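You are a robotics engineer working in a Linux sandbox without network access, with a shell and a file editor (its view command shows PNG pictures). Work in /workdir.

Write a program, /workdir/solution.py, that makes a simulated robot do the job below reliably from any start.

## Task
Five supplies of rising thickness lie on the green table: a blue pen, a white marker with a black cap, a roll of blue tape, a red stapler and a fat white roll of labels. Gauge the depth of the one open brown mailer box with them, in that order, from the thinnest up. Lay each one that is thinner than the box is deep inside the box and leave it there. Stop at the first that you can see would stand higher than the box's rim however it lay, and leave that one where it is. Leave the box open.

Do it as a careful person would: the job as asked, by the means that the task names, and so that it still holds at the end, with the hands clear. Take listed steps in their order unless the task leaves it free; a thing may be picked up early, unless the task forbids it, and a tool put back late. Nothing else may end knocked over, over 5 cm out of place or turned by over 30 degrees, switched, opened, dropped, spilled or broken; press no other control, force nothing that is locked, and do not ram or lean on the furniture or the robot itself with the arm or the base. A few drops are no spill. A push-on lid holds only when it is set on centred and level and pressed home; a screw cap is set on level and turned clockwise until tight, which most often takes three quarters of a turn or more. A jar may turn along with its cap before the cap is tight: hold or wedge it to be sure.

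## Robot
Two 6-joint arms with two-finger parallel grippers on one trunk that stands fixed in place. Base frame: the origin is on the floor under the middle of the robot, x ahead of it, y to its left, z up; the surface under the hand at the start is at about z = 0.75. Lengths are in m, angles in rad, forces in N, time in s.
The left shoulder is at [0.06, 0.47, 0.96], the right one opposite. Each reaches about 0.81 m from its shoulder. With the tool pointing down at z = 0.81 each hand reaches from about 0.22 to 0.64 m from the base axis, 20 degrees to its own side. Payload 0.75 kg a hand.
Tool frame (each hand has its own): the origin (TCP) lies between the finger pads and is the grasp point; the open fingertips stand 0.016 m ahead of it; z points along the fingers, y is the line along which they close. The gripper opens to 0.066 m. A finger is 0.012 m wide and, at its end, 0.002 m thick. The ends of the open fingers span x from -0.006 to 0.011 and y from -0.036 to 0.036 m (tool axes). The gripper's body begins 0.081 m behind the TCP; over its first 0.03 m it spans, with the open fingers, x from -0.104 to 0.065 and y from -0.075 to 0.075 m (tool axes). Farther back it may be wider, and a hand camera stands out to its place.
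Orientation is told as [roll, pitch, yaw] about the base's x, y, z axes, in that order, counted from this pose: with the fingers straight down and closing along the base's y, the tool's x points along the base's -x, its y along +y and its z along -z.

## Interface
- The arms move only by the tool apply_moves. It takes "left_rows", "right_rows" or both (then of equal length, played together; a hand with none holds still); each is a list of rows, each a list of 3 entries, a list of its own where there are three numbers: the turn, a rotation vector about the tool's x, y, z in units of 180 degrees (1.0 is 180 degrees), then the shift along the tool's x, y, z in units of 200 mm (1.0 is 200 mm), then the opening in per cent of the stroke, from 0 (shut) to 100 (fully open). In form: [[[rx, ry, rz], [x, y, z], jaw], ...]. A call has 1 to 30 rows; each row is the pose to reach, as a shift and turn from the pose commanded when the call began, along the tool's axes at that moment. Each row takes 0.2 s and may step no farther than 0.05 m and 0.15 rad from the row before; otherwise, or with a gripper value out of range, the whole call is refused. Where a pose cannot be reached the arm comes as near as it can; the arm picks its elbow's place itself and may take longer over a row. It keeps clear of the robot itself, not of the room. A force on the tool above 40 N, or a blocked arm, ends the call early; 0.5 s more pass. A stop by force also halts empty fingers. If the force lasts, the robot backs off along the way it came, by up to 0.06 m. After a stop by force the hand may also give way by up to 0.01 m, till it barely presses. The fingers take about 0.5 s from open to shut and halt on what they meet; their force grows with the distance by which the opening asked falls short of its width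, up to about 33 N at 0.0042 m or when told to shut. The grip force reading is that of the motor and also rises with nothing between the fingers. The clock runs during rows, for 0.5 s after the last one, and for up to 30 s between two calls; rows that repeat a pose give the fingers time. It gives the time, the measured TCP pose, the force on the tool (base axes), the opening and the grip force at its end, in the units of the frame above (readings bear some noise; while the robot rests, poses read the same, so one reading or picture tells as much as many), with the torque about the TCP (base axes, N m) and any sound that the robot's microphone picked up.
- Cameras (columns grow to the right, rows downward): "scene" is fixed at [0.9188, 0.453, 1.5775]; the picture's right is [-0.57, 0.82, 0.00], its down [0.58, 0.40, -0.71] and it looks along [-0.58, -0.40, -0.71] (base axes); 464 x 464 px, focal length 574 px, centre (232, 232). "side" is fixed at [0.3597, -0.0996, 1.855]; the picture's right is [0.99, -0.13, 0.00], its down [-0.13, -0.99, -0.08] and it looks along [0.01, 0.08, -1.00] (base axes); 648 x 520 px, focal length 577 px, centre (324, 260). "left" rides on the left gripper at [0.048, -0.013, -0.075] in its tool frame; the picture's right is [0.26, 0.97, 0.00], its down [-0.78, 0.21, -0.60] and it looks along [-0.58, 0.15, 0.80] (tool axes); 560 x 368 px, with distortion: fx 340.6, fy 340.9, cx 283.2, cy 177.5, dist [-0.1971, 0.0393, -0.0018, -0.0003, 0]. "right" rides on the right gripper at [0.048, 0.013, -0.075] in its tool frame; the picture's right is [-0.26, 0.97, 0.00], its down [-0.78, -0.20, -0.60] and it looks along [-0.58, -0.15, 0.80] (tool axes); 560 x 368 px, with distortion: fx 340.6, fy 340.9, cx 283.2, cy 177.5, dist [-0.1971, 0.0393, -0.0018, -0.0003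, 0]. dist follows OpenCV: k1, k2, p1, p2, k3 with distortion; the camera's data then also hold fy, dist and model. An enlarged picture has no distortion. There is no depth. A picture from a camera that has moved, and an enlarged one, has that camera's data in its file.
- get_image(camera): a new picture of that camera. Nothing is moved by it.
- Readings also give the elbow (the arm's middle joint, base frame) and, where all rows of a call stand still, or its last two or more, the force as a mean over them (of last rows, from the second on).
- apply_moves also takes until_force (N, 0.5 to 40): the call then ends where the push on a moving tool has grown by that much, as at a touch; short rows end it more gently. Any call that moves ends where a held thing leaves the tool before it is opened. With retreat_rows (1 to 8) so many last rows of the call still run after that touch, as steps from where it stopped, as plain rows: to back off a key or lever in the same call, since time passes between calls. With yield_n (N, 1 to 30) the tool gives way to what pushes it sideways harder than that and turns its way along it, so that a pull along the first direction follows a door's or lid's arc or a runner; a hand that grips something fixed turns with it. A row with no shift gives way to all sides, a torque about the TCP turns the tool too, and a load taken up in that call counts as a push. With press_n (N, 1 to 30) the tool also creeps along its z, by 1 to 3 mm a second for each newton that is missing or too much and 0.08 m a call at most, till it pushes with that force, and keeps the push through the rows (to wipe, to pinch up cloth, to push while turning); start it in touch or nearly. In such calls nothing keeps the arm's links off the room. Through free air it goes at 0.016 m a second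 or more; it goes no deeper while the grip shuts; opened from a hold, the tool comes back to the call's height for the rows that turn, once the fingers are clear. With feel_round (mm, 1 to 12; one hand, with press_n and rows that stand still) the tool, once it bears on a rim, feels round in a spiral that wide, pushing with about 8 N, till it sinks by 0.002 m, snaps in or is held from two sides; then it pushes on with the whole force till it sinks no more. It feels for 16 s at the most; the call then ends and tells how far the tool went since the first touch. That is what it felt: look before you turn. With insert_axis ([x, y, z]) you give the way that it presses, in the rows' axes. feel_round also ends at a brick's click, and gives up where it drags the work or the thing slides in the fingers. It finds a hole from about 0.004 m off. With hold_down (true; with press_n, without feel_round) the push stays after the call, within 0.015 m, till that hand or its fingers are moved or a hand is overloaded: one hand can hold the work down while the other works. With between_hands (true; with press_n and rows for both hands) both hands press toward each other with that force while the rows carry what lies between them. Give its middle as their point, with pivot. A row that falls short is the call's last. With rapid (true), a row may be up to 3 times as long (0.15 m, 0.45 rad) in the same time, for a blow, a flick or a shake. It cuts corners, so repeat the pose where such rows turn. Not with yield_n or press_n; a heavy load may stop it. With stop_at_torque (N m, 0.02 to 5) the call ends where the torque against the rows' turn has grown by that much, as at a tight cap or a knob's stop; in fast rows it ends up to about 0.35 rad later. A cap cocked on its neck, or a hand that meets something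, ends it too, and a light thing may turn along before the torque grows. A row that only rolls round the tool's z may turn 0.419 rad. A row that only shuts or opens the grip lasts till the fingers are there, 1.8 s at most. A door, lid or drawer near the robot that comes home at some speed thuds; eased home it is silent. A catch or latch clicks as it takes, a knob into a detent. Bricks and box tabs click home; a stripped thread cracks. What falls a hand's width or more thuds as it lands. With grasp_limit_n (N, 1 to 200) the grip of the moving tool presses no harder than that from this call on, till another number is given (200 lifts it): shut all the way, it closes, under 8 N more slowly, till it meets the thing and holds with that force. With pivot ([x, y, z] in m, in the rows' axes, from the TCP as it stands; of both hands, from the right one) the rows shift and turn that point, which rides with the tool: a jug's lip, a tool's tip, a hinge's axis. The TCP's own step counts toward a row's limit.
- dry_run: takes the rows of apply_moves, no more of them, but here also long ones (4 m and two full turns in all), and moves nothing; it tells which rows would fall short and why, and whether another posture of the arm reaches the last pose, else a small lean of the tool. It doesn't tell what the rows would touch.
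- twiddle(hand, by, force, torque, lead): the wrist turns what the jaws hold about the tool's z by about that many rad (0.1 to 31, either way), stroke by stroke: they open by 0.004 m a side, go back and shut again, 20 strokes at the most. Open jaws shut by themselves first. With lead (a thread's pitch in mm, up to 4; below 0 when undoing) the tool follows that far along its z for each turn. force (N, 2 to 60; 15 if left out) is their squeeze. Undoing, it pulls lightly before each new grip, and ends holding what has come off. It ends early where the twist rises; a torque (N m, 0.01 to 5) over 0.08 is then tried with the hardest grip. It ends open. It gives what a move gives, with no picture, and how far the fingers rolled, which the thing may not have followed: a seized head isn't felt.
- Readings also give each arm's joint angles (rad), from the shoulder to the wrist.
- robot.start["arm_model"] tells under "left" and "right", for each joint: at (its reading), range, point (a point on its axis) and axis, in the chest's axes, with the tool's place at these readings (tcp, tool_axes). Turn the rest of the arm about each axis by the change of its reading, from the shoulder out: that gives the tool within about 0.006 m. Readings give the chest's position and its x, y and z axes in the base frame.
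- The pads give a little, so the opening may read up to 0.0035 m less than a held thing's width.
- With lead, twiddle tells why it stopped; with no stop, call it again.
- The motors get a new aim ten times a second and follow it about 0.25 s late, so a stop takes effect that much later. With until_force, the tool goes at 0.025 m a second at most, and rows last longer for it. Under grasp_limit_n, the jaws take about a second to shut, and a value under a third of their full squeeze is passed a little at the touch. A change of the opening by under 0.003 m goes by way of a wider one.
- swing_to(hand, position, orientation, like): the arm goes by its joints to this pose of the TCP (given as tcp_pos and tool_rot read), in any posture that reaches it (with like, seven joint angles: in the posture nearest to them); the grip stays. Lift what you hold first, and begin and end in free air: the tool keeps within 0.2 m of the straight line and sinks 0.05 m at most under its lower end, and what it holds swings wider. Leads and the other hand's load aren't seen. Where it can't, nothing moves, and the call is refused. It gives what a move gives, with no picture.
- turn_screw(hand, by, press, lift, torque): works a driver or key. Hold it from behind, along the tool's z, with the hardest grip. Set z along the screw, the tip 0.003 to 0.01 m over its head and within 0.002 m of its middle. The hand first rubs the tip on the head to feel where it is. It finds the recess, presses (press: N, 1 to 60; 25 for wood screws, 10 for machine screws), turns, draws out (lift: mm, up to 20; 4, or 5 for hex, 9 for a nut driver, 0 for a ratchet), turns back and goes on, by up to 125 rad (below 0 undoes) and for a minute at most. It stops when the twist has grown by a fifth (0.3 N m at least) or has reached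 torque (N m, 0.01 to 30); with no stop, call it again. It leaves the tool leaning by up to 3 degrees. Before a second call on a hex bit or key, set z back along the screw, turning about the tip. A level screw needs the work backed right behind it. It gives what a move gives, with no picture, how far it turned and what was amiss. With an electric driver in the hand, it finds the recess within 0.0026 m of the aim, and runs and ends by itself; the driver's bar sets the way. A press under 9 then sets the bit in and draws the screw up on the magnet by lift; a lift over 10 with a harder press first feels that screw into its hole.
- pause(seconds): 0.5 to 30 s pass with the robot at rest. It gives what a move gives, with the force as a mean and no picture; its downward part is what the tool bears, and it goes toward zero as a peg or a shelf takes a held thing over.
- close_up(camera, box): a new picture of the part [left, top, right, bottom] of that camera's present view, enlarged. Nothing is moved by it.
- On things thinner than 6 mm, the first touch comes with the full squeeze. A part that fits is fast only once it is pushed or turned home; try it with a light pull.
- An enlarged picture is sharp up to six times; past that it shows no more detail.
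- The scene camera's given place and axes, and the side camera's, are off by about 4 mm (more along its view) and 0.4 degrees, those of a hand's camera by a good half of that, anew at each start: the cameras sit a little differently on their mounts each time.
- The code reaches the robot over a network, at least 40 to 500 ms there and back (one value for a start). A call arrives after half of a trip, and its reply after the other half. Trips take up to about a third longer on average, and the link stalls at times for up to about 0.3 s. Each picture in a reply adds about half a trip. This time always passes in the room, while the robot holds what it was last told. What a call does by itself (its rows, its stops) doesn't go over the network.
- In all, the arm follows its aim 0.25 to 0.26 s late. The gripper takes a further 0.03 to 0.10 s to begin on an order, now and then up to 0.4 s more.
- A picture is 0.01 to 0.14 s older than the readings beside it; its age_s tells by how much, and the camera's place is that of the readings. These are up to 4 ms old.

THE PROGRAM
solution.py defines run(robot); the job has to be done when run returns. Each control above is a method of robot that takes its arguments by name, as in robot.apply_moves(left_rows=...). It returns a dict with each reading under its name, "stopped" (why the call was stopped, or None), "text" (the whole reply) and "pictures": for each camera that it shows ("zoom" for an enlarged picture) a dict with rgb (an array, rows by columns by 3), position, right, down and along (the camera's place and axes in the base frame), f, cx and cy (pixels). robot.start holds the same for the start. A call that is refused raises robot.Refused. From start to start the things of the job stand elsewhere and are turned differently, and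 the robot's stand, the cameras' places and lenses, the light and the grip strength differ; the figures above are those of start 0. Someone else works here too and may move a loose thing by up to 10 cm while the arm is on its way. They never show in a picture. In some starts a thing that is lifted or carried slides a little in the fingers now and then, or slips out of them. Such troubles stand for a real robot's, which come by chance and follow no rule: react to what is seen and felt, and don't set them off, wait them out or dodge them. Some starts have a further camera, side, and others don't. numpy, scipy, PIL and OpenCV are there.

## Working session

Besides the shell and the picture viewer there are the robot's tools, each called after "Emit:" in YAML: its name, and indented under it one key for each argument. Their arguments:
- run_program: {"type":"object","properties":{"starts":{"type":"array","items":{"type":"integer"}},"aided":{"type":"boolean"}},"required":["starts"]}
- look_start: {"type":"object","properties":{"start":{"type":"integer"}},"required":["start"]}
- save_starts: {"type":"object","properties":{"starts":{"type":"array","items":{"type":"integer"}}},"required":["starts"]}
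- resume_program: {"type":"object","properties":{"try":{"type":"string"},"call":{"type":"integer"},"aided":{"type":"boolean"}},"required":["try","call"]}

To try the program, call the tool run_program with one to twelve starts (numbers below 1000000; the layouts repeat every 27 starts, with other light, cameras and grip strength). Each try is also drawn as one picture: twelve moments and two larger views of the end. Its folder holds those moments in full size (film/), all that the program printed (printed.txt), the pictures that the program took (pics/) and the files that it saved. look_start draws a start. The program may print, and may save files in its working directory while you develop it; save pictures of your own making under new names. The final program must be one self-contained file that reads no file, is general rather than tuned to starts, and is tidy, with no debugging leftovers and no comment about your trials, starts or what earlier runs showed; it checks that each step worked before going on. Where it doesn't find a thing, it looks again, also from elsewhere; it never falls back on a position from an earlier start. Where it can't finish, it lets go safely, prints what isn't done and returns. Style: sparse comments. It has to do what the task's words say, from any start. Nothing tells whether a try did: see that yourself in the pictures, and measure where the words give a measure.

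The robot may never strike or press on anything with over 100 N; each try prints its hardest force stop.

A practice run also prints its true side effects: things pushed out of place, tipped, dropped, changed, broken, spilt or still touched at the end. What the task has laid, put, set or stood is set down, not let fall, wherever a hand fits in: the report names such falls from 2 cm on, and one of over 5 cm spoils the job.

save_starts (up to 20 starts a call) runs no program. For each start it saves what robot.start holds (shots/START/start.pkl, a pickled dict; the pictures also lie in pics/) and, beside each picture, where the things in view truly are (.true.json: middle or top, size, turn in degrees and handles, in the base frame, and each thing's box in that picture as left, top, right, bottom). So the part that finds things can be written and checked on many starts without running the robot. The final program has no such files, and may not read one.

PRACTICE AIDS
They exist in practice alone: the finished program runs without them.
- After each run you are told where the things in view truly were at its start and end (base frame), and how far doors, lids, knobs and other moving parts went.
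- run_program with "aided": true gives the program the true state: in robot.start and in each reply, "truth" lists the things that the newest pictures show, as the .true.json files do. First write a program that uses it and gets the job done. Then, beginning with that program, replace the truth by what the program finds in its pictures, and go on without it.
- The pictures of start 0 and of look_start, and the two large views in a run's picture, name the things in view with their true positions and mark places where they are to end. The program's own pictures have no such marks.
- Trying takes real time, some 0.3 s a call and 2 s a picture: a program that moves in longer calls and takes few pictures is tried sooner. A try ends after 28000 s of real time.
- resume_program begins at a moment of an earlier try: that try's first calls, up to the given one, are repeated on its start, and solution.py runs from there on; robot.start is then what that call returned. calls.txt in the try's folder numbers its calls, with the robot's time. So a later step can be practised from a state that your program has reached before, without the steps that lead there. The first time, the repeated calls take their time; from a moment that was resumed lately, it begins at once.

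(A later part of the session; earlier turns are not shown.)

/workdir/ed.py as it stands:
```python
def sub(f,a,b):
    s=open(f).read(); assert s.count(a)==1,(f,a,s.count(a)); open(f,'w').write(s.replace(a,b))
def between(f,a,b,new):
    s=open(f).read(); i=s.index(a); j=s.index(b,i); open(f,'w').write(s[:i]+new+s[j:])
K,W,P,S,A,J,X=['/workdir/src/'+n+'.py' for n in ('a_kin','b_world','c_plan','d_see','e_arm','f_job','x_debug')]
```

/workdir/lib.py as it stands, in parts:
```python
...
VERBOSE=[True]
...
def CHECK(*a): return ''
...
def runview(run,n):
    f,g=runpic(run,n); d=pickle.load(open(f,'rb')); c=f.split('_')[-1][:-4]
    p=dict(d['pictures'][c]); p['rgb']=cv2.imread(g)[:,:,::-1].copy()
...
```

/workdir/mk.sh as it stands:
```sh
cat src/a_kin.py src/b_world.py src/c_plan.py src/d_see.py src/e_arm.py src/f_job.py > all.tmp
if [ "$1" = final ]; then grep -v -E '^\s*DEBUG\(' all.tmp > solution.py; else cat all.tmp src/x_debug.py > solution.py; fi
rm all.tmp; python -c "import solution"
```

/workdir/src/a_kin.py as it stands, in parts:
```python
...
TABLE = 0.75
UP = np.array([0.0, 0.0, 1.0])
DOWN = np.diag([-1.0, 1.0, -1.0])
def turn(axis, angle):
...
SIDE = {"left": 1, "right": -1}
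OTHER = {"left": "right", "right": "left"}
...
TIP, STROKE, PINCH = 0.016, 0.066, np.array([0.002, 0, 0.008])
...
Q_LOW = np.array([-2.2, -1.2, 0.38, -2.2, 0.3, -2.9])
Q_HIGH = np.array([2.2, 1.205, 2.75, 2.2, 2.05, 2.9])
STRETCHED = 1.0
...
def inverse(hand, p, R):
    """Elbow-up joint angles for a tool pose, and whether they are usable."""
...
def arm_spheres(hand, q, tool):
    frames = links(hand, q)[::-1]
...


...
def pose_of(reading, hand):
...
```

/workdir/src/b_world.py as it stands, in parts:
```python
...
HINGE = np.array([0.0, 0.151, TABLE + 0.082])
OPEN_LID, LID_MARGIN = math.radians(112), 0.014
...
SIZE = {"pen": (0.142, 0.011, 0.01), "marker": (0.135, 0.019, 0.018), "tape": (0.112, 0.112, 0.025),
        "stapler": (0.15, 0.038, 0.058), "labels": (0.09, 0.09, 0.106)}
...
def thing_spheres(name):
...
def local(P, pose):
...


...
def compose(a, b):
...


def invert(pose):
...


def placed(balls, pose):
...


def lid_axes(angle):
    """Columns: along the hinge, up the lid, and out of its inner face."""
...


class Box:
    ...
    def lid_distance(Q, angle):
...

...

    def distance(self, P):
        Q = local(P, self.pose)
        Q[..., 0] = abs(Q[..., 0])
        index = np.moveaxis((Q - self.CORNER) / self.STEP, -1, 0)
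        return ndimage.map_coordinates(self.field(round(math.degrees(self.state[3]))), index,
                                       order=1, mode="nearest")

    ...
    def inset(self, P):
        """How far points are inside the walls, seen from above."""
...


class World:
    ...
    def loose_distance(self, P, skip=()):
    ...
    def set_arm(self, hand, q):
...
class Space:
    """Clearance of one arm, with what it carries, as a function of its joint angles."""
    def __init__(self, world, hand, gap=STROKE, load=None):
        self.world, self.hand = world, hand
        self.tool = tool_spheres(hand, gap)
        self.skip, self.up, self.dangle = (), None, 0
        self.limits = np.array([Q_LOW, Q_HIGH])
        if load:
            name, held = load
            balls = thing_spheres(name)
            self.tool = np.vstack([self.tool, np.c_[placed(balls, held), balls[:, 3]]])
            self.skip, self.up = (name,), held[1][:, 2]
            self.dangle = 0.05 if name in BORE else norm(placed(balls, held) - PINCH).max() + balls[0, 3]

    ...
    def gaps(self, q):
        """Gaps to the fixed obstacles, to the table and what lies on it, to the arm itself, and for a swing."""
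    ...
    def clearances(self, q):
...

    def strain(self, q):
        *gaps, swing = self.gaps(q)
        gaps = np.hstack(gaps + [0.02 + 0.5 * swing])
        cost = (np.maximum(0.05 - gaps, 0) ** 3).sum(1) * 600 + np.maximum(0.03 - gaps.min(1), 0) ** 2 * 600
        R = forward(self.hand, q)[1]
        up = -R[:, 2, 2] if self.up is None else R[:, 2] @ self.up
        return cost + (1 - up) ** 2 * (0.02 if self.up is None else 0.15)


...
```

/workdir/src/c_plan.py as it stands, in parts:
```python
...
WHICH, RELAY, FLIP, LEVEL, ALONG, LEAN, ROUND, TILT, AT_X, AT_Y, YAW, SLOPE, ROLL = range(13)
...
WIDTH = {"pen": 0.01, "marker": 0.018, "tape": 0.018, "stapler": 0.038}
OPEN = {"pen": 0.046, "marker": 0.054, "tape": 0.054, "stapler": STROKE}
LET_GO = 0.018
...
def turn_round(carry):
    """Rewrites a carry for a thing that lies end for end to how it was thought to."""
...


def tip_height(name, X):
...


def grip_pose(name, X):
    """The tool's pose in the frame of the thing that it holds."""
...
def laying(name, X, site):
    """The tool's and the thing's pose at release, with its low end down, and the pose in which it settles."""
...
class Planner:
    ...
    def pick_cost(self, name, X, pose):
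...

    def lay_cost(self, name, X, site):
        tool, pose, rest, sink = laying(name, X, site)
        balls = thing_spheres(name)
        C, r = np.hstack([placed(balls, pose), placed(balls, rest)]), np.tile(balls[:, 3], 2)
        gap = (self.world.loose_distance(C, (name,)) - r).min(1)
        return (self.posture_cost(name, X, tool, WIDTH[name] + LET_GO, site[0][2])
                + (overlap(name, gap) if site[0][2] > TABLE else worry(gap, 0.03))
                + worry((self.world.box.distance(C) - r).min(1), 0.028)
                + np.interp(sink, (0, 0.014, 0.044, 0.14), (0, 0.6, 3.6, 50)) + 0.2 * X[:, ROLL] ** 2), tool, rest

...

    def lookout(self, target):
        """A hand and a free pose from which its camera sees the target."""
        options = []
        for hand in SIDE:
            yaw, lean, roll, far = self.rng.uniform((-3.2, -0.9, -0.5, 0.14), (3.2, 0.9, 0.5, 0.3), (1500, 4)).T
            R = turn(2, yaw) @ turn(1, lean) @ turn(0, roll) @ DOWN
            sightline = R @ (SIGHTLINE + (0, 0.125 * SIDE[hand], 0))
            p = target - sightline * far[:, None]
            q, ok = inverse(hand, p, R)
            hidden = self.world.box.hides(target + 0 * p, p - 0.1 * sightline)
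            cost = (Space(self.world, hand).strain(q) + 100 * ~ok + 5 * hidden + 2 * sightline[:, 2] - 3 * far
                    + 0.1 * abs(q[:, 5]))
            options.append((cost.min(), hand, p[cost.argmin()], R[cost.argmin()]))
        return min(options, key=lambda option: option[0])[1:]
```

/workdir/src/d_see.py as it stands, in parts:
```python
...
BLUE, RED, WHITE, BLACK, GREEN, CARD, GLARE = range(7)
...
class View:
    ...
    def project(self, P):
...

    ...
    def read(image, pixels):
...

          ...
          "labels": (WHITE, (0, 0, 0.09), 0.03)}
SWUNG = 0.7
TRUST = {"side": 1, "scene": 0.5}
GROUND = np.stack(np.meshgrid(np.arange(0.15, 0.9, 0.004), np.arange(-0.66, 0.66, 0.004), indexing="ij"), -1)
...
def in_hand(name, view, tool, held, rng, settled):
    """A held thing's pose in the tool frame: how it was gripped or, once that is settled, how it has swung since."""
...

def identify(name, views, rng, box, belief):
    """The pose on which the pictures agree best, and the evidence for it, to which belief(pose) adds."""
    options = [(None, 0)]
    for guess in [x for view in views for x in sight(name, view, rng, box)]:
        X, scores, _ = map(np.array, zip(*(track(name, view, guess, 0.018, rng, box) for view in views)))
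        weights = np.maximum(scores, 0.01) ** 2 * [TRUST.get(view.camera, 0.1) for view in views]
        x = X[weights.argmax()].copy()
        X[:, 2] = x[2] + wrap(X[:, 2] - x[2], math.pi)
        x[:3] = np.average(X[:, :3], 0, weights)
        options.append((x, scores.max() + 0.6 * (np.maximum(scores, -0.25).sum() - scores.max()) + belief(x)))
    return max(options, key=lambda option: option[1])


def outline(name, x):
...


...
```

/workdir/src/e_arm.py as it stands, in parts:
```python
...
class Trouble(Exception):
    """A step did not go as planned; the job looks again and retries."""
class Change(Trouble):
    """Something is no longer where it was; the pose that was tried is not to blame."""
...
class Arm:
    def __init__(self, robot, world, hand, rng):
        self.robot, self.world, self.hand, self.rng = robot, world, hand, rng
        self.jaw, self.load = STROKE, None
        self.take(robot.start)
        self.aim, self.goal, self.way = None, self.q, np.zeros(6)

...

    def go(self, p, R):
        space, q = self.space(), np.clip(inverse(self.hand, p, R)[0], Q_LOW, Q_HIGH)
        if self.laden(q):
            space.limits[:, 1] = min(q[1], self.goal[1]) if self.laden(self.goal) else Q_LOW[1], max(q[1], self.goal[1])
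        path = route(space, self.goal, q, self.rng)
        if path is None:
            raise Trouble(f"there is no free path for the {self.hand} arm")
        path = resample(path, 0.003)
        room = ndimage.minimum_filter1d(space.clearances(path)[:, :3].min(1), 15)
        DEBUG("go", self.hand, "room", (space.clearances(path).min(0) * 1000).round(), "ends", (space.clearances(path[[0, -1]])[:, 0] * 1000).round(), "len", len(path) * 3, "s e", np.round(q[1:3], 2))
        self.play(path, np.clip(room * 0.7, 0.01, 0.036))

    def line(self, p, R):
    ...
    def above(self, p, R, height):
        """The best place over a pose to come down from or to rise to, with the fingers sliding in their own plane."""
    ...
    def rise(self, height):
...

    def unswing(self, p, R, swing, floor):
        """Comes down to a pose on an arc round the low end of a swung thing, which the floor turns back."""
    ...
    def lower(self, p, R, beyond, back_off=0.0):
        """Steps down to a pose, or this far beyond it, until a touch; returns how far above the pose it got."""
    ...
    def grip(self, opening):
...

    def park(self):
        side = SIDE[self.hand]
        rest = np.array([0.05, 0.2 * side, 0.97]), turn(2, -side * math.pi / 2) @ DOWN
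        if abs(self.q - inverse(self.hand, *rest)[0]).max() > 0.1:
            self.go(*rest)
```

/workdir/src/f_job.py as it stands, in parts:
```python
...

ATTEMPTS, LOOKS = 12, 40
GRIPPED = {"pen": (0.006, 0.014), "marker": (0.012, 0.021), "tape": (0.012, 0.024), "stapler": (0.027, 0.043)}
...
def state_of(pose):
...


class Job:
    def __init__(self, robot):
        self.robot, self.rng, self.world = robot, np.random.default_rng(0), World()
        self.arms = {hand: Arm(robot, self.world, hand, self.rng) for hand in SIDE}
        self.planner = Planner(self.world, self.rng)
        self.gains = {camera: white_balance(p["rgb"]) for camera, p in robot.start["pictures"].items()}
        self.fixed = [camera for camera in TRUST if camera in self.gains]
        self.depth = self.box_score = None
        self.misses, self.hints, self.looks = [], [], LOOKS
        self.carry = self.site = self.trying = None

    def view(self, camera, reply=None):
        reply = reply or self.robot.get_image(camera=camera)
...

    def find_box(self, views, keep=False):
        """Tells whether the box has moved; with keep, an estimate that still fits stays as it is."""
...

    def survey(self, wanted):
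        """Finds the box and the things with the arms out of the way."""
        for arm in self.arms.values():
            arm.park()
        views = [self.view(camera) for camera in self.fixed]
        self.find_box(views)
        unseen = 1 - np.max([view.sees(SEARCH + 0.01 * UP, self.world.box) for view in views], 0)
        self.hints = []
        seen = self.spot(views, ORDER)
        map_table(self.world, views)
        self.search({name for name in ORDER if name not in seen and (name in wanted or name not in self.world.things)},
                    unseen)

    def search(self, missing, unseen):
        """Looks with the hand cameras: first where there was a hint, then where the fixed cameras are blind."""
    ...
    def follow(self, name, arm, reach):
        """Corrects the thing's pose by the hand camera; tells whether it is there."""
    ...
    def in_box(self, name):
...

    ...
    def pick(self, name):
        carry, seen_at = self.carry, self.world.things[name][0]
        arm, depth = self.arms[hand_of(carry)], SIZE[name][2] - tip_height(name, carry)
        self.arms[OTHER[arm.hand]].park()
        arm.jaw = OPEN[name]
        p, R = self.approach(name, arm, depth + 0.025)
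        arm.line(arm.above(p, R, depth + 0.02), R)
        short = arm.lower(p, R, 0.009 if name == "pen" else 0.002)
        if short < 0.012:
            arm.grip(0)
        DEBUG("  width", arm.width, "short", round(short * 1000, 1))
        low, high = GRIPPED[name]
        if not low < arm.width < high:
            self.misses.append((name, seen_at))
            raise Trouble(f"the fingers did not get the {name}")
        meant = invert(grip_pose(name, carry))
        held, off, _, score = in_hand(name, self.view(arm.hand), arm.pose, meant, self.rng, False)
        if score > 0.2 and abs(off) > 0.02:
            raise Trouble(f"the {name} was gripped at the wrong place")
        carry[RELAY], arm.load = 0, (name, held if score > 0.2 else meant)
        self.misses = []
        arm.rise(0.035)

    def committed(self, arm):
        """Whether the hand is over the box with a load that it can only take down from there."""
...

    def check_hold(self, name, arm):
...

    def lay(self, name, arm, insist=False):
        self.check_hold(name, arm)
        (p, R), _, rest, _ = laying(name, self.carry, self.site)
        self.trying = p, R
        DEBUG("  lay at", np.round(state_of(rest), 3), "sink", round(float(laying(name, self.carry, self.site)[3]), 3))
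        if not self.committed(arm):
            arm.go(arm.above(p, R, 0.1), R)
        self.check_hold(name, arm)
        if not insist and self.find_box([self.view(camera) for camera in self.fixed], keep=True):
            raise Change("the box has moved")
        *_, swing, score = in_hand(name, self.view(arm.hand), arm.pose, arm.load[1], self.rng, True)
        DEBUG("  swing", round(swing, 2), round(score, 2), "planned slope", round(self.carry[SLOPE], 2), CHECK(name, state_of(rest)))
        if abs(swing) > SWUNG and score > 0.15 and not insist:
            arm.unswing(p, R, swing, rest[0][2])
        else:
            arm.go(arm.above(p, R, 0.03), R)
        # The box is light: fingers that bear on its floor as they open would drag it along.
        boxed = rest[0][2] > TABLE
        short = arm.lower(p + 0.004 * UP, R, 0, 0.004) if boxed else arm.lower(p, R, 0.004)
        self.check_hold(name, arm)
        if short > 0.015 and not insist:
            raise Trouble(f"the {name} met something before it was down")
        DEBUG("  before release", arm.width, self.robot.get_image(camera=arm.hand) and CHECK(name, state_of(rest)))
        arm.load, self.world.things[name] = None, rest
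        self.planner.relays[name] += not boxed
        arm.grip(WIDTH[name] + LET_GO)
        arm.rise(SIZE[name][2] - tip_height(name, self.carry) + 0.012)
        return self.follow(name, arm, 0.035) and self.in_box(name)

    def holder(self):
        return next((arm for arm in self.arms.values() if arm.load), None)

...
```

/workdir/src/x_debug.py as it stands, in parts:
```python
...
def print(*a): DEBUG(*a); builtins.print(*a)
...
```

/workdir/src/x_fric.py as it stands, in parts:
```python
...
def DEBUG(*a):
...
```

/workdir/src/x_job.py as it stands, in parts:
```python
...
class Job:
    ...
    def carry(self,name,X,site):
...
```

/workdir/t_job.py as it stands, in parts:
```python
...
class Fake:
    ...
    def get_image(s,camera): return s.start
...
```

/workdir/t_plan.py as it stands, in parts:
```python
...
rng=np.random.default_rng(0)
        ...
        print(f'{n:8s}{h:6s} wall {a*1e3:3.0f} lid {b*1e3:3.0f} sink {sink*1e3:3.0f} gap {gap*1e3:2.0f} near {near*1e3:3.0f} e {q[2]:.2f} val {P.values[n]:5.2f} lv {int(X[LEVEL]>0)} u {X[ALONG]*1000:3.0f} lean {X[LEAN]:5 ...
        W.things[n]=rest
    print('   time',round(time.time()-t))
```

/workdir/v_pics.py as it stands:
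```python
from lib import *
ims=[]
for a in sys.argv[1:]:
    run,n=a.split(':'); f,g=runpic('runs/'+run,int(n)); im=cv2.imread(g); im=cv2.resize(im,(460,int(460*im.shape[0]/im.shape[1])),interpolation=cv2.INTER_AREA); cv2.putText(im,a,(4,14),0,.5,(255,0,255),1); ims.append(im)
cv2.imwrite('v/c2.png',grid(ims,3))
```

View /workdir/runs/023_start9/film.png

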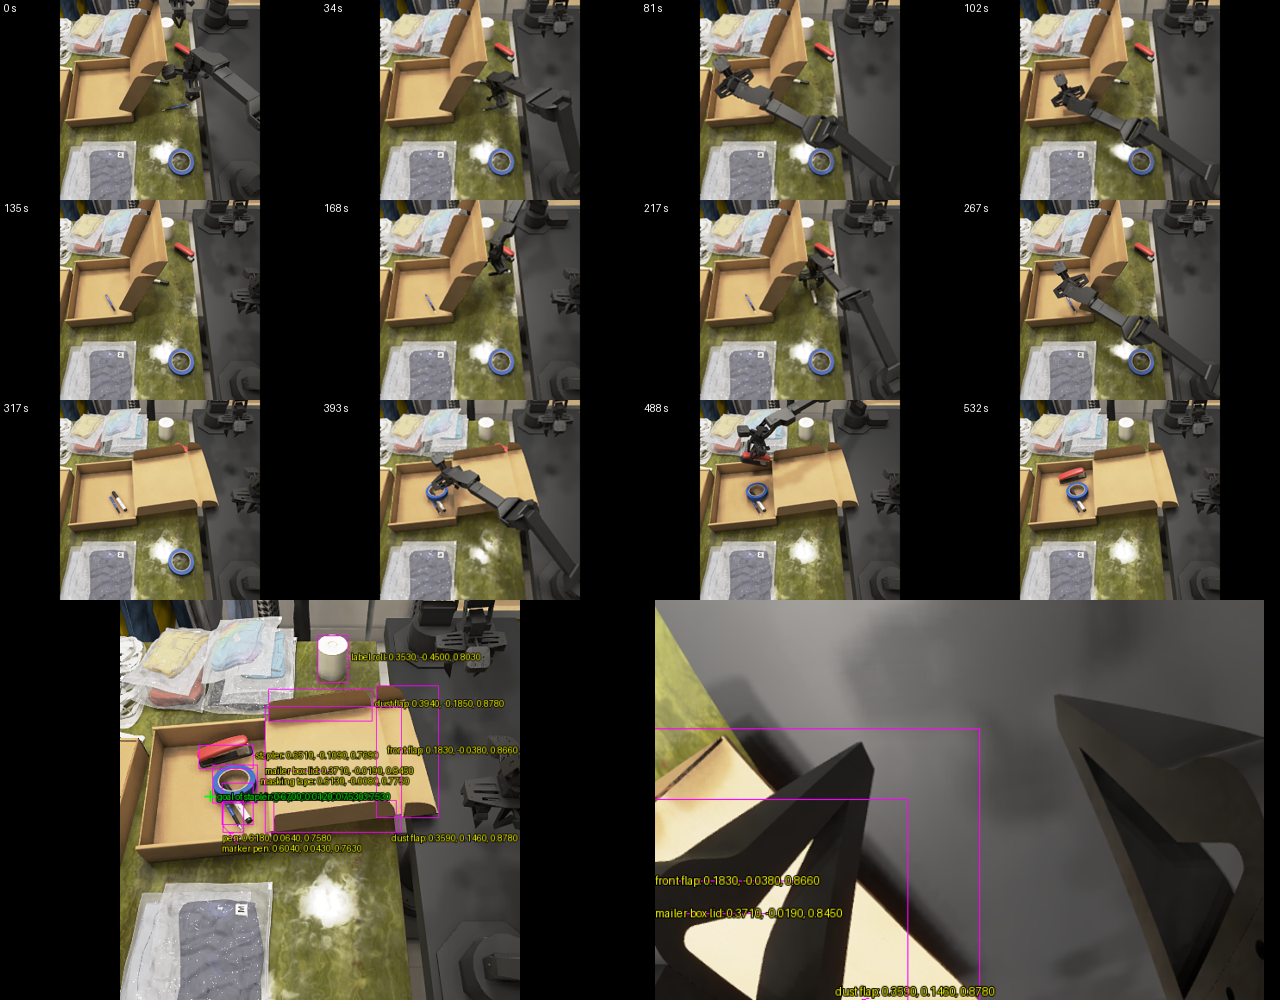

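```bash
cd /workdir && cp -r src src_023 && (python t_plan.py 9 3 17 > v/a.txt & python t_plan.py 25 20 26 > v/b.txt; wait); cat v/a.txt v/b.txt | cut -c1-130
```

```text
== 9 95.0
pen     left   wall  22 lid  19 sink  44 gap  2 near  86 e 0.65 val 12.61 lv 0 u -50 lean  0.18 sl  0.70 ro  0.17 | pick  0.03 til
marker  left   wall  17 lid  21 sink  44 gap  4 near -10 e 0.63 val 14.28 lv 0 u  45 lean -0.18 sl -0.76 ro -0.07 | pick  0.03 til
tape    right  wall   3 lid  17 sink  37 gap  6 near  23 e 0.68 val 13.72 lv 1 u   0 lean  0.21 sl  0.69 ro  0.51 | pick  0.00 til
stapler left   wall  11 lid  25 sink  36 gap  7 near  22 e 0.73 val  9.93 lv 1 u   8 lean -0.41 sl -0.58 ro  0.10 | pick  0.08 til
   time 19
== 3 89.0
pen     left   wall  10 lid  24 sink  43 gap  2 near  86 e 0.72 val 10.63 lv 0 u -48 lean -0.05 sl  0.80 ro  0.53 | pick  0.69 til
marker  right  wall  23 lid  22 sink  44 gap  4 near  81 e 0.65 val  9.64 lv 0 u  45 lean -0.03 sl -0.80 ro  0.32 | pick  0.03 til
tape    left   wall   8 lid  22 sink  34 gap  5 near -10 e 0.73 val  9.78 lv 1 u   0 lean -0.30 sl -0.57 ro  0.46 | pick  0.00 til
stapler right  wall   9 lid  23 sink  37 gap  7 near  30 e 0.73 val  7.88 lv 1 u  16 lean -0.36 sl -0.59 ro  0.10 | pick  0.01 til
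   time 12
== 17 89.0
pen     right  wall  11 lid  25 sink  44 gap  2 near  93 e 0.57 val 10.36 lv 0 u  50 lean  0.48 sl -0.80 ro  0.48 | pick  2.05 til
marker  right  wall  13 lid  27 sink  40 gap  4 near -10 e 0.61 val 10.63 lv 0 u -45 lean -0.24 sl  0.80 ro -0.54 | pick  1.59 til
tape    left   wall  13 lid  27 sink  38 gap  6 near  22 e 0.80 val 10.07 lv 0 u   0 lean -0.27 sl -0.70 ro  0.53 | pick  2.18 til
stapler left   wall  17 lid  31 sink  34 gap  7 near  25 e 0.75 val  6.33 lv 1 u   4 lean -0.32 sl -0.54 ro  0.00 | pick  0.00 til
   time 26
== 25 101.0
pen     left   wall  34 lid  31 sink  43 gap  2 near 195 e 0.74 val  7.25 lv 0 u -50 lean  0.10 sl  0.75 ro  0.40 | pick  0.21 til
marker  left   wall  19 lid  42 sink  44 gap  4 near  89 e 0.75 val  9.49 lv 0 u  18 lean -0.06 sl -0.77 ro  0.18 | pick  2.34 til
tape    right  wall   8 lid  22 sink  34 gap  5 near  33 e 0.72 val  9.30 lv 1 u   0 lean  0.23 sl  0.49 ro  0.57 | pick  0.00 til
stapler left   wall  15 lid  29 sink   9 gap  2 near  23 e 0.73 val  4.70 lv 1 u  -3 lean -0.79 sl  0.13 ro  0.04 | pick  0.00 til
   time 20
== 20 100.0
pen     left   wall  20 lid  26 sink  26 gap  2 near 180 e 0.70 val  7.18 lv 0 u  14 lean -0.22 sl -0.39 ro -0.13 | pick  0.02 til
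marker  left   wall  19 lid  33 sink  44 gap  4 near  89 e 0.73 val  9.76 lv 0 u -43 lean  0.27 sl  0.78 ro -0.24 | pick  1.08 til
tape    left   wall  18 lid  32 sink  31 gap  5 near -10 e 0.83 val  8.33 lv 1 u   0 lean -0.33 sl -0.64 ro  0.09 | pick  0.00 til
stapler left   wall  21 lid  35 sink  18 gap  4 near  17 e 0.73 val  6.31 lv 1 u  -1 lean  0.44 sl  0.26 ro -0.08 | pick  1.16 til
   time 17
== 26 87.0
pen     left   wall  14 lid  29 sink  14 gap  1 near 127 e 0.81 val  4.23 lv 0 u   1 lean -0.33 sl -0.21 ro  0.22 | pick  0.04 til
marker  right  wall  21 lid  36 sink  37 gap  4 near  52 e 0.69 val  8.44 lv 0 u -36 lean -0.03 sl  0.63 ro -0.28 | pick  4.00 til
tape    left   wall  18 lid  32 sink  16 gap  3 near  51 e 1.15 val  2.61 lv 0 u   0 lean -0.62 sl -0.28 ro  0.10 | pick  0.02 til
stapler left   wall  23 lid  37 sink  12 gap  3 near  28 e 0.93 val  5.91 lv 1 u  -2 lean  0.48 sl  0.16 ro -0.01 | pick  0.00 til
   time 24
```

```bash
cd /workdir && cat > t_hover.py <<'E'
import glob,re
def hovers(pats):
    out=[]
    for d in sorted(sum([glob.glob(f'runs/{a}*/log.txt') for a in pats],[])):
        name=None; z=0; n=None
        for l in open(d):
            if l.startswith('====='): name=l.split()[1]
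            m=re.search(r'lay at \[(.*)\] sink (\S+)',l)
            if m: z=float(m[1].split()[-1])
            m=re.search(r'\[(\d+) (left|right) t=',l)
            if m: n=int(m[1])
            if l.startswith('  swing') and z>0.751: out.append([d[5:-8],name,n,None])
            if l.startswith('  before release') and z>0.751: out[-1][3]=n
    return out
if __name__=='__main__':
    import sys; print(' '.join(f'{r}:{n}' for r,name,n,m in hovers(sys.argv[1:])))
E
python v_pics.py $(python t_hover.py 023_start9 023_start30 023_start52)
```

```text
(no output)
```

View /workdir/v/c2.png

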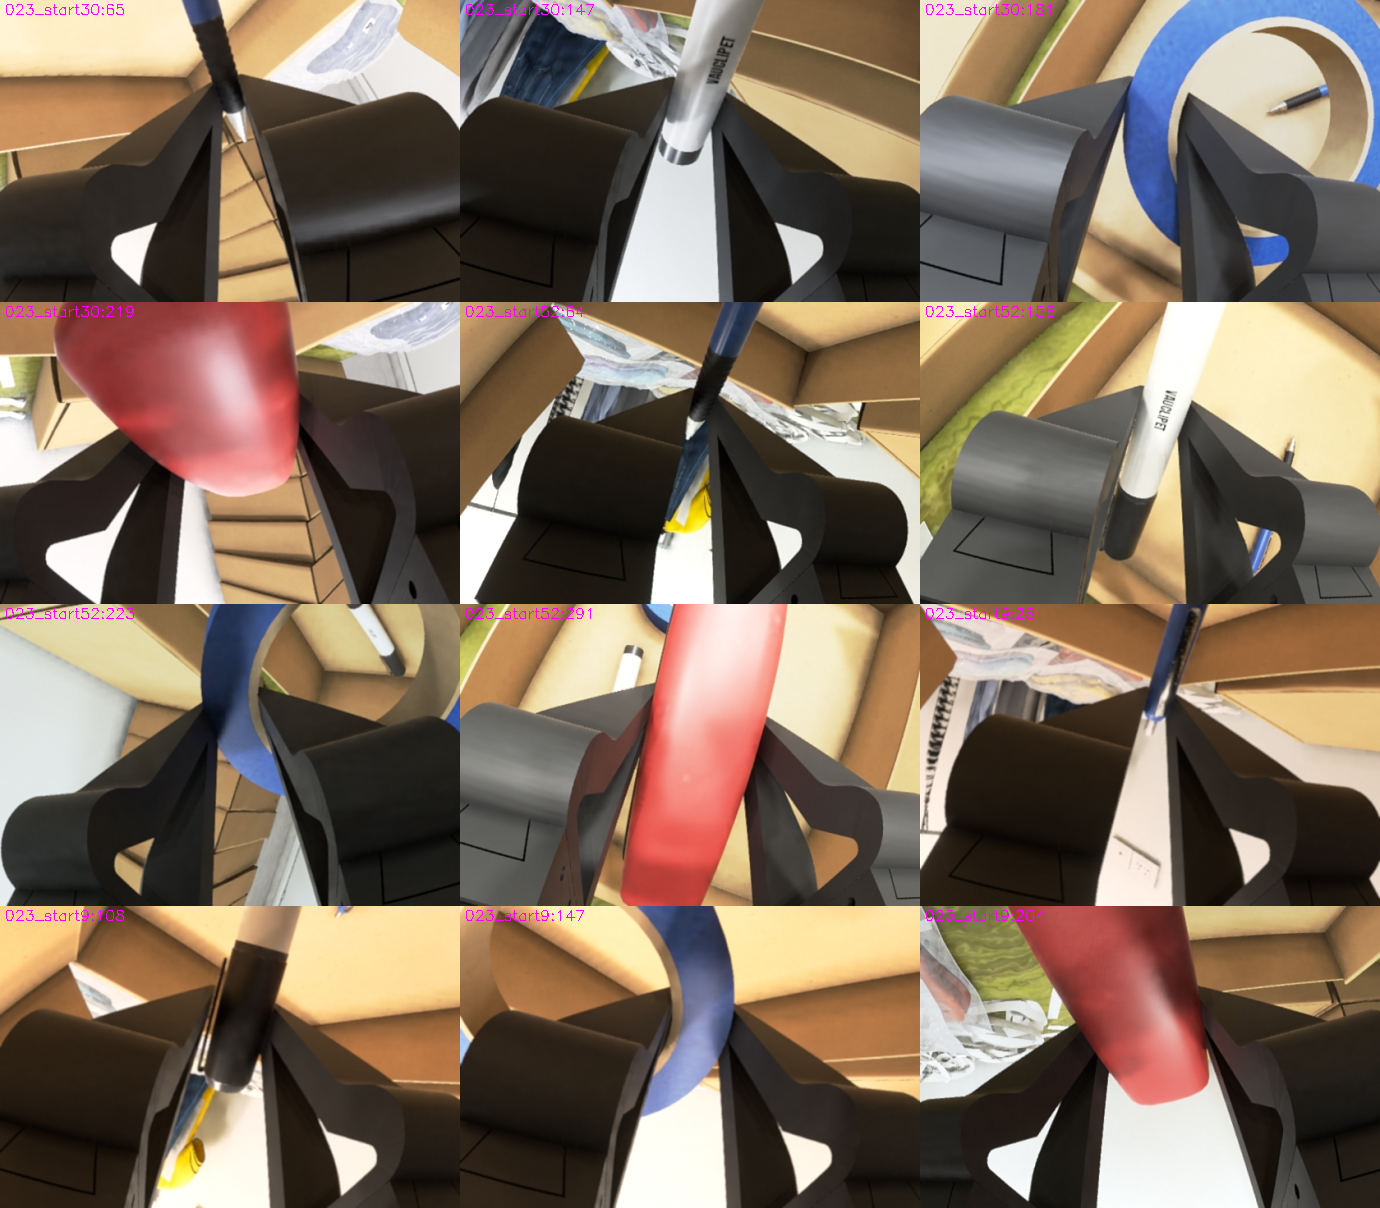

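```bash
cd /workdir && cat > t_sil.py <<'E'
from lib import *
import re
VERBOSE[0]=False
TOP=np.array([(x,y,z+h) for x,z,w in ((-0.069,0.046,.012),(-0.055,0.0465,.016),(-0.035,0.047,.016),(0,0.044,.016),(0.035,0.039,.016),(0.067,0.033,.014)) for y in (-w,w) for h in (-0.008,0.008)])
def overlap_score(view,poses):
    red=view.colour[RED][::4,::4]
    out=[]
    for P in placed(TOP,poses):
        P=P[(P-view.eye)@view.axes[:,2]>0.011]
        m=cv2.fillConvexPoly(np.zeros_like(red),cv2.convexHull((view.project(P)/4).round().astype(np.int32)),1)*view.frame[::4,::4]
        both=(m*red).sum(); out.append(both/(m.sum()+red.sum()-both+1))
    return np.array(out)
ims=[]
for d in sorted(glob.glob('runs/01[4-9]*/log.txt')+glob.glob('runs/02*/log.txt')):
    run=d[:-8]; name=None
    for l in open(d):
        if l.startswith('====='): name=l.split()[1]
        if name!='stapler': continue
        m=re.search(r'(plan|relay) stapler \[(.*)\]',l)
        if m: X=np.array(m[2].split(),float)
        m=re.search(r'\[(\d+) (left|right) t=',l)
        if m: n,h=int(m[1]),m[2]
        m=re.search(r'swing (\S+) (\S+) planned slope (\S+).*tilt (\S+)',l)
        if m and len(X)==13:
            try: v,r=runview(run,n)
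            except Exception as e: continue
            if abs(float(m[3])+X[SLOPE])<0.02 and abs(X[SLOPE])>0.03: turn_round(X)
            tool=pose_of(r,h); held=invert(grip_pose('stapler',X))
            G=np.stack(np.meshgrid(np.arange(-2,3)*.01,[-.008,0,.008],np.arange(-12,13)*.15),-1).reshape(-1,3)
            poses=compose(tool,compose((PINCH+G[:,[0,0,1]]*(1,0,1),turn(1,G[:,2])),(held[0]-PINCH,held[1])))
            s=overlap_score(v,poses); k=(s-(G[:,0]/.08)**2-(G[:,1]/.05)**2).argmax()
            tilt=math.degrees(math.acos(poses[1][k][2,2]))
            print(f'{run[5:]:12s}{n:4d} contour {m[1]:>5s} {m[2]:>5s} | sil {G[k,2]:5.2f} dx {G[k,0]*1e3:3.0f} dz {G[k,1]*1e3:2.0f} iou {s[k]:.2f} near0 {s[abs(G[:,2])<.4].max():.2f} tilt {tilt:3.0f} true {m[4]}')
E
python t_sil.py
```

```text
022_start1   159 contour -0.01   0.1 | sil -0.15 dx -10 dz  0 iou 0.70 near0 0.70 tilt  14 true 8
022_start25  209 contour  0.12  0.18 | sil  0.00 dx   0 dz  0 iou 0.81 near0 0.83 tilt   1 true 1
022_start25  248 contour  0.15  0.07 | sil  0.15 dx   0 dz  0 iou 0.78 near0 0.82 tilt  25 true 35
023_start3   245 contour  0.02  0.11 | sil  0.15 dx -20 dz  8 iou 0.73 near0 0.73 tilt  23 true 26
023_start30  219 contour  0.05   0.1 | sil  0.00 dx -10 dz  0 iou 0.77 near0 0.77 tilt  34 true 25
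023_start36  258 contour  -0.2  0.25 | sil -0.15 dx   0 dz  8 iou 0.79 near0 0.79 tilt   9 true 6
023_start36  314 contour  0.66  0.01 | sil  1.05 dx  10 dz  8 iou 0.72 near0 0.49 tilt  95 true 101
023_start44  173 contour  0.01  0.32 | sil  0.00 dx   0 dz  0 iou 0.83 near0 0.83 tilt   1 true 2
023_start44  183 contour -0.59  0.08 | sil -0.30 dx -10 dz  8 iou 0.59 near0 0.61 tilt  17 true 9
023_start44  209 contour  0.12  0.11 | sil  0.45 dx   0 dz  8 iou 0.59 near0 0.60 tilt   9 true 25
023_start47  183 contour   0.1  0.28 | sil  0.15 dx -10 dz  8 iou 0.58 near0 0.58 tilt   6 true 11
023_start52  256 contour  0.04  0.27 | sil  0.00 dx   0 dz  0 iou 0.82 near0 0.82 tilt   0 true 2
023_start52  291 contour  0.15  0.36 | sil  0.00 dx  10 dz  0 iou 0.70 near0 0.70 tilt   8 true 10
023_start53  188 contour -0.16  0.09 | sil  0.15 dx   0 dz -8 iou 0.80 near0 0.80 tilt   6 true 9
023_start9   204 contour  0.04  0.27 | sil  0.00 dx   0 dz  0 iou 0.80 near0 0.80 tilt  34 true 37
```

```bash
cd /workdir && cat > p1.py <<'E'
from ed import *
# stapler swing
sub(S,'''SWUNG = 0.7
''','''STAPLER_TOP = np.array([(x, y, z + h) for x, z, half in ((-0.069, 0.046, 0.012), (-0.045, 0.047, 0.016), (0, 0.044, 0.016),
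                                                         (0.067, 0.033, 0.015))
                        for y in (-half, half) for h in (-0.008, 0.008)])
SWUNG = 0.7
''')
sub(S,'''def identify(name''','''def swing_of(name, view, tool, held, rng):
    """How far a held thing has swung in the fingers, or 0 where the picture leaves that open."""
    if name != "stapler":
        *_, swing, score = in_hand(name, view, tool, held, rng, True)
        return swing * (score > 0.15)
    # The stapler may be seen end-on and fill the picture, so its red area is compared instead of its outline.
    slide, sag, swing = map(np.ravel, np.meshgrid(np.arange(-2, 3) * 0.01, [-0.008, 0, 0.008], np.arange(-12, 13) * 0.15))
    moved = compose((PINCH + np.c_[slide, 0 * slide, sag], turn(1, swing)), (held[0] - PINCH, held[1]))
    red, shares = view.colour[RED][::4, ::4], []
    for P in placed(STAPLER_TOP, compose(tool, moved)):
        pixels = view.project(P[(P - view.eye) @ view.axes[:, 2] > 0.011]) / 4
        top = cv2.fillConvexPoly(np.zeros_like(red), cv2.convexHull(pixels.round().astype(np.int32)), 1)
        top *= view.frame[::4, ::4]
        shares.append((top * red).sum() / (np.maximum(top, red).sum() + 1))
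    score = shares - (slide / 0.08) ** 2 - (sag / 0.05) ** 2 + 0.06 * (abs(swing) < SWUNG)
    DEBUG("   in hand", round(swing[score.argmax()], 2), round(score.max(), 2))
    return swing[score.argmax()] * (score.max() > 0.45)


def identify(name''')
# planner
sub(P,'''        gap = (self.world.loose_distance(C, (name,)) - r).min(1)
''','''        gaps = self.world.loose_distance(C, (name,)) - r
        gap, sink = gaps.min(1), sink + np.clip(0.006 - gaps[:, :len(balls)].min(1), 0, 0.008)
''')
sub(P,'(0, 0.014, 0.044, 0.14), (0, 0.6, 3.6, 50)','(0, 0.014, 0.037, 0.14), (0, 0.6, 2.9, 54)')
sub(P,'''    def lookout(self, target):''','''    def backstop(self, hand):
        """A free place, a place straight ahead of it with the fingertips at the lid's back, and the tool's axes."""
        hinge, axes = compose(self.world.box.pose, (HINGE, lid_axes(OPEN_LID + 0.025)))
        along, up, *angles = self.rng.uniform((-0.13, 0.2, -1.1, -1.1, -3.2), (0.13, 0.29, 1.1, 1.1, 3.2), (6000, 5)).T
        R = axes @ turn(0, angles[0]) @ turn(1, angles[1]) @ turn(2, angles[2])
        p = hinge + np.c_[along, up, 0 * up - 0.005] @ axes.T - TIP * R[..., 2]
        back = p - 0.055 * axes[:, 2]
        q = np.array([inverse(hand, place, R)[0] for place in (back, p)])
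        space = Space(self.world, hand, 0.004)
        usable = np.flatnonzero((np.minimum(q - Q_LOW, Q_HIGH - q).min((0, 2)) > 0.08) & (q[1, :, 2] > STRETCHED))
        if len(usable):
            k = usable[np.argmin(space.strain(q[0, usable]) + 0.3 * space.strain(q[1, usable]) - 4 * up[usable]
                                 + 0.1 * abs(q[0, usable, 5]))]
            DEBUG("   backstop", len(usable), np.round([along[k], up[k], R[k][:, 2] @ axes[:, 2]], 2), np.round(q[1, k], 2), (space.clearances(q[:, k]) * 1000).round()[:, :3].ravel())
            if space.clearances(q[:1, k]).min() > 0.025:
                return back[k], p[k], R[k]
        return None

    def lookout(self, target):''')
# arm
sub(A,'''        self.jaw, self.load = STROKE, None
''','''        self.jaw, self.load, self.way_back = STROKE, None, None
''')
sub(A,'''    def go(self, p, R):
''','''    def go(self, p, R, berth=None):
        """Goes to a pose or, given a berth, as far as the last place on the way that has so much room."""
''')
sub(A,'''        room = ndimage.minimum_filter1d(space.clearances(path)[:, :3].min(1), 15)
''','''        gaps = space.clearances(path)
        if berth:
            path = path[:1 + np.max(np.flatnonzero(gaps[:, 0] > berth), initial=1)]
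        room = ndimage.minimum_filter1d(gaps[:len(path), :3].min(1), 15)
''')
sub(A,'''    def park(self):
''','''    def prop(self, back, p, R):
        self.jaw = 0.004
        self.go(back, R)
        self.way_back = back, R
        self.line(p, R)

    def park(self):
        if self.way_back:
            pose, self.way_back = self.way_back, None
            self.line(*pose)
''')
# job
sub(J,'''        self.carry = self.site = self.trying = None
''','''        self.carry = self.site = self.trying = None
        self.laid = set()
''')
sub(J,'''    def survey(self, wanted):
        """Finds the box and the things with the arms out of the way."""
        for arm in self.arms.values():
            arm.park()
''','''    def withdraw(self):
        """Parks the arms, one that stands behind the lid last."""
        for arm in sorted(self.arms.values(), key=lambda arm: arm.way_back is not None):
            arm.park()

    def survey(self, wanted):
        """Finds the box and the things with the arms out of the way."""
        self.withdraw()
''')
sub(J,'''                for arm in self.arms.values():
                    arm.park()
                return
''','''                return self.withdraw()
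''')
sub(J,'''        balls = thing_spheres(name)
        return self.world.box.inset(placed(balls, self.world.things[name])).min() > -0.005
''','''        inset = self.world.box.inset(placed(thing_spheres(name), self.world.things[name]))
        return inset.min() > -0.025 and (name in self.laid or inset.mean() > -0.006)
''')
sub(J,'''        self.arms[OTHER[arm.hand]].park()
        arm.jaw = OPEN[name]
''','''        if self.planner.pick_cost(name, carry[None], self.world.things[name])[0] > RECKLESS:
            raise Trouble(f"the {name} cannot be reached without a knock")
        self.arms[OTHER[arm.hand]].park()
        self.laid.discard(name)
        arm.jaw = OPEN[name]
''')
sub(J,'ATTEMPTS, LOOKS = 12, 40','ATTEMPTS, LOOKS, RECKLESS = 12, 40, 20')
between(J,'    def lay(self, name, arm','    def holder(self)','''    def bring(self, arm, p, R, boxed):
        """Brings a held thing over its place; where that is tight, the other hand keeps the lid from falling flat."""
        helper, hover = self.arms[OTHER[arm.hand]], arm.above(p, R, 0.1)
        tight = arm.space().clearances(inverse(arm.hand, p[None], R[None])[0])[0, 0] < 0.03
        if helper.way_back and not boxed:
            self.withdraw()
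        elif boxed and tight and not helper.way_back and self.world.box.state[3] < OPEN_LID + 0.3:
            arm.go(hover, R, 0.04)
            stand = self.planner.backstop(helper.hand)
            if stand:
                with suppress(Trouble):
                    helper.prop(*stand)
        arm.go(hover, R)

    def lay(self, name, arm, insist=False):
        self.check_hold(name, arm)
        (p, R), pose, rest, _ = laying(name, self.carry, self.site)
        self.trying, boxed = (p, R), rest[0][2] > TABLE
        DEBUG("  lay at", np.round(state_of(rest), 3), "sink", round(float(laying(name, self.carry, self.site)[3]), 3))
        if not (boxed and self.committed(arm)):
            self.bring(arm, p, R, boxed)
        self.check_hold(name, arm)
        if not insist and self.find_box([self.view(camera) for camera in self.fixed], keep=True):
            raise Change("the box has moved")
        swing = swing_of(name, self.view(arm.hand), arm.pose, arm.load[1], self.rng)
        DEBUG("  swing", round(swing, 2), 0, "planned slope", round(self.carry[SLOPE], 2), CHECK(name, state_of(rest)))
        if abs(swing) > SWUNG and not insist:
            arm.unswing(p, R, swing, rest[0][2])
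        else:
            arm.go(arm.above(p, R, 0.03), R)
        # The box is light: fingers that bear on its floor as they open would drag it along.
        short = arm.lower(p + 0.004 * UP, R, 0, 0.004) if boxed else arm.lower(p, R, 0.004)
        self.check_hold(name, arm)
        balls = thing_spheres(name)
        on_others = (self.world.loose_distance(placed(balls, pose), (name,)) - balls[:, 3]).min() < 0.012
        if short > (0.035 if not boxed else 0.022 if on_others else 0.015) and not insist:
            raise Trouble(f"the {name} met something before it was down")
        DEBUG("  before release", arm.width, self.robot.get_image(camera=arm.hand) and CHECK(name, state_of(rest)))
        arm.load, self.world.things[name] = None, rest
        if boxed:
            self.laid.add(name)
        else:
            self.planner.relays[name] += 1
        arm.grip(WIDTH[name] + LET_GO)
        arm.rise(SIZE[name][2] - tip_height(name, self.carry) + 0.012)
        return self.follow(name, arm, 0.035) and self.in_box(name)

''')
E
python p1.py && sh mk.sh && python - <<'E'
s=open('/workdir/t_plan.py').read()
s=s.replace("        W.things[n]=rest\n","""        sp=Space(W,h,WIDTH[n],(n,invert(grip_pose(n,X))))
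        if sp.clearances(q[None])[0,0]<0.03:
            W.set_arm(h,q); VERBOSE[0]=True; t1=time.time(); b=P.backstop(OTHER[h]); VERBOSE[0]=False; print('      ',b is not None,round(time.time()-t1,1))
            W.set_arm(h,inverse(h,np.array([0.05,0.2*SIDE[h],0.97]),turn(2,-SIDE[h]*1.57)@DOWN)[0])
        W.things[n]=rest
""")
open('/workdir/t_plan.py','w').write(s)
E
(python t_plan.py 9 3 0 > v/a.txt & python t_plan.py 25 17 1 > v/b.txt; wait); cat v/a.txt v/b.txt | grep -v "^       True" | cut -c1-110
```

```text
== 9 95.0
pen     left   wall  14 lid  18 sink  37 gap  2 near 100 e 0.64 val 12.48 lv 0 u -50 lean  0.35 sl  0.56 ro  0
   backstop 914 [0.04 0.29 0.92] [ 1.29  0.54  1.35 -1.68  1.27 -0.06] [ 37. 177. 108. -17. 177. 110.]
marker  left   wall  18 lid  16 sink  37 gap  4 near   7 e 0.62 val 14.49 lv 0 u  45 lean -0.20 sl -0.62 ro -0
   backstop 894 [-0.04  0.28  0.97] [ 1.22  0.44  1.69 -1.91  1.42 -0.1 ] [ 38. 152. 104. -17. 177. 106.]
tape    right  wall   2 lid  15 sink  37 gap  6 near  33 e 0.68 val 13.93 lv 0 u   0 lean  0.23 sl  0.66 ro  0
   backstop 655 [0.07 0.28 0.99] [-1.26  0.62  1.44  1.89  1.6  -0.13] [ 39. 141. 100. -16. 177. 103.]
stapler left   wall  10 lid  24 sink  37 gap  7 near  21 e 0.74 val 10.15 lv 1 u  -6 lean  0.41 sl  0.60 ro -0
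   backstop 868 [0.   0.28 0.98] [ 1.26  0.57  1.49 -1.93  1.45 -0.35] [ 39. 163. 101. -16. 173. 102.]
   time 23
== 3 89.0
pen     right  wall  12 lid  20 sink  37 gap  2 near  87 e 0.66 val 11.53 lv 0 u -50 lean  0.24 sl  0.59 ro -0
   backstop 840 [0.09 0.29 0.98] [-1.23  0.32  1.88  1.96  1.41 -0.05] [ 49. 177. 104.  -6. 177. 107.]
marker  left   wall   7 lid  21 sink  38 gap  4 near  79 e 0.67 val 12.22 lv 0 u -45 lean -0.25 sl  0.78 ro  0
   backstop 802 [0.06 0.29 0.92] [ 1.33  0.68  1.12 -1.67  1.28 -0.06] [ 47. 177. 108.  -8. 177. 110.]
tape    left   wall   7 lid  21 sink  29 gap  5 near -16 e 0.71 val 10.75 lv 1 u   0 lean -0.45 sl -0.39 ro  0
   backstop 860 [-0.03  0.29  0.98] [ 1.25  0.47  1.72 -2.1   1.4  -0.17] [ 49. 177. 104.  -6. 177. 106.]
stapler right  wall   9 lid  23 sink  36 gap  7 near  31 e 0.77 val  7.96 lv 1 u -18 lean  0.44 sl  0.58 ro -0
   backstop 766 [-0.04  0.29  0.99] [-1.31  0.88  1.01  1.99  1.57 -0.  ] [ 50. 166. 102.  -5. 177. 104.]
   time 18
== 0 6.0
pen     right  wall  27 lid  65 sink  14 gap  1 near 134 e 0.76 val  4.31 lv 0 u  16 lean  0.49 sl -0.21 ro -0
   backstop 795 [-0.12  0.28  1.  ] [-0.06  0.43  1.81 -1.92  1.64  0.16] [ 49. 143.  99.  -5. 145. 102.]
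marker  right  wall  18 lid 119 sink  10 gap  9 near  68 e 0.86 val  4.14 lv 0 u  -5 lean -0.63 sl -0.02 ro -0
   backstop 718 [-0.1   0.28  0.97] [-0.05  0.61  1.46 -1.78  1.78 -0.09] [ 48. 137.  99.  -7. 155. 100.]
tape    right  wall  24 lid  46 sink  21 gap  4 near -10 e 0.83 val  5.93 lv 0 u   0 lean  0.50 sl  0.39 ro  0
   backstop 784 [0.   0.28 0.99] [-0.02  0.82  1.07 -1.87  1.6   0.04] [ 49. 152. 101.  -6. 157. 103.]
stapler right  wall  31 lid  73 sink   0 gap  0 near  22 e 0.72 val  1.96 lv 1 u   8 lean  0.32 sl  0.00 ro  0
   backstop 795 [0.03 0.29 1.  ] [-0.04  0.86  1.09 -2.07  1.55  0.07] [ 49. 148. 102.  -6. 152. 104.]
   time 21
== 25 101.0
pen     left   wall  25 lid  30 sink  31 gap  2 near 195 e 0.79 val  7.38 lv 0 u -50 lean  0.44 sl  0.48 ro  0
   backstop 1294 [0.1  0.28 0.97] [ 1.39  0.48  1.59 -1.88  1.35 -0.22] [ 48. 177. 105.  -7. 177. 107.]
marker  left   wall  27 lid  28 sink  37 gap  4 near  16 e 0.73 val 10.34 lv 0 u  45 lean -0.21 sl -0.65 ro -0
   backstop 1311 [0.04 0.29 0.95] [ 1.35  0.55  1.6  -1.91  1.69  0.04] [ 48. 177.  99.  -7. 177. 102.]
tape    left   wall  15 lid  29 sink  29 gap  5 near -18 e 0.78 val  8.97 lv 1 u   0 lean -0.36 sl -0.56 ro  0
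   backstop 1240 [0.04 0.29 0.99] [ 1.33  0.46  1.77 -2.05  1.57 -0.25] [ 50. 172. 100.  -5. 177. 102.]
stapler left   wall  19 lid  34 sink  22 gap  5 near  27 e 0.72 val  4.59 lv 1 u  -2 lean -0.40 sl -0.31 ro  0
   backstop 1268 [0.1  0.29 0.95] [ 1.4   0.69  1.3  -1.85  1.65 -0.1 ] [ 48. 177. 101.  -7. 177. 102.]
   time 20
== 17 89.0
pen     left   wall  20 lid  22 sink  37 gap  2 near  57 e 0.78 val 13.09 lv 0 u  50 lean -0.32 sl -0.62 ro -0
   backstop 678 [-0.09  0.28  1.  ] [ 1.29  0.55  1.69 -2.1   1.63 -0.43] [ 50. 151.  96.  -5. 177.  97.]
marker  left   wall  17 lid  24 sink  37 gap  4 near  20 e 0.69 val 10.24 lv 0 u  28 lean -0.11 sl -0.61 ro -0
   backstop 692 [-0.1   0.29  0.99] [ 1.32  0.54  1.61 -1.93  1.63  0.03] [ 50. 177. 101.  -5. 177. 103.]
tape    right  wall   7 lid  21 sink  25 gap  4 near  19 e 0.70 val 11.54 lv 1 u   0 lean  0.64 sl  0.16 ro  0
   backstop 1003 [-0.    0.29  0.87] [-1.34  0.63  1.23  1.59  1.73  0.14] [ 47. 177.  99.  -8. 177. 100.]
stapler left   wall  17 lid  32 sink  33 gap  7 near  26 e 0.78 val  5.97 lv 1 u   5 lean -0.35 sl -0.51 ro  0
   backstop 624 [-0.06  0.28  1.  ] [ 1.3   0.67  1.49 -2.07  1.63  0.01] [ 50. 177. 101.  -5. 177. 103.]
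   time 36
== 1 -178.0
pen     right  wall  25 lid  40 sink  12 gap  1 near 146 e 0.73 val  3.03 lv 0 u  12 lean  0.55 sl -0.18 ro -0
       False 0.0
marker  right  wall  24 lid  37 sink  13 gap  2 near  84 e 0.93 val  2.16 lv 0 u  13 lean  0.68 sl -0.30 ro  0
       False 0.0
tape    left   wall  25 lid 164 sink  30 gap  5 near -10 e 0.70 val  6.65 lv 0 u   0 lean -0.28 sl -0.17 ro  0
   backstop 833 [0.12 0.29 0.99] [-0.14  0.56  1.54  1.75  1.86 -0.2 ] [ 49. 139.  96.  -6. 160.  98.]
stapler right  wall  28 lid  40 sink   0 gap  0 near  21 e 0.81 val  3.06 lv 1 u  -3 lean -0.38 sl -0.00 ro -0
       False 0.0
   time 16
```

```bash
cd /workdir && cat > p2.py <<'E'
from ed import *
sub(W,'''    def distance(self, P):
        Q = local(P, self.pose)
        Q[..., 0] = abs(Q[..., 0])
        index = np.moveaxis((Q - self.CORNER) / self.STEP, -1, 0)
''','''    def folded(self, P):
        """Points in the box's frame, mirrored into one half of it."""
        Q = local(P, self.pose)
        Q[..., 0] = abs(Q[..., 0])
        return Q

    def distance(self, P):
        index = np.moveaxis((self.folded(P) - self.CORNER) / self.STEP, -1, 0)
''')
sub(W,'''    def strain(self, q):
''','''    def lid_gap(self, q):
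        (C, r), box = arm_spheres(self.hand, q[None], self.tool), self.world.box
        return (box.lid_distance(box.folded(C), box.state[3]) - r).min()

    def strain(self, q):
''')
sub(J,'tight = arm.space().clearances(inverse(arm.hand, p[None], R[None])[0])[0, 0] < 0.03','tight = arm.space().lid_gap(inverse(arm.hand, p, R)[0]) < 0.042')
sub(P,'(0.13, 0.29, 1.1, 1.1, 3.2)','(0.13, 0.275, 1.1, 1.1, 3.2)')
E
python p2.py && sh mk.sh
```

```text
(no output)
```

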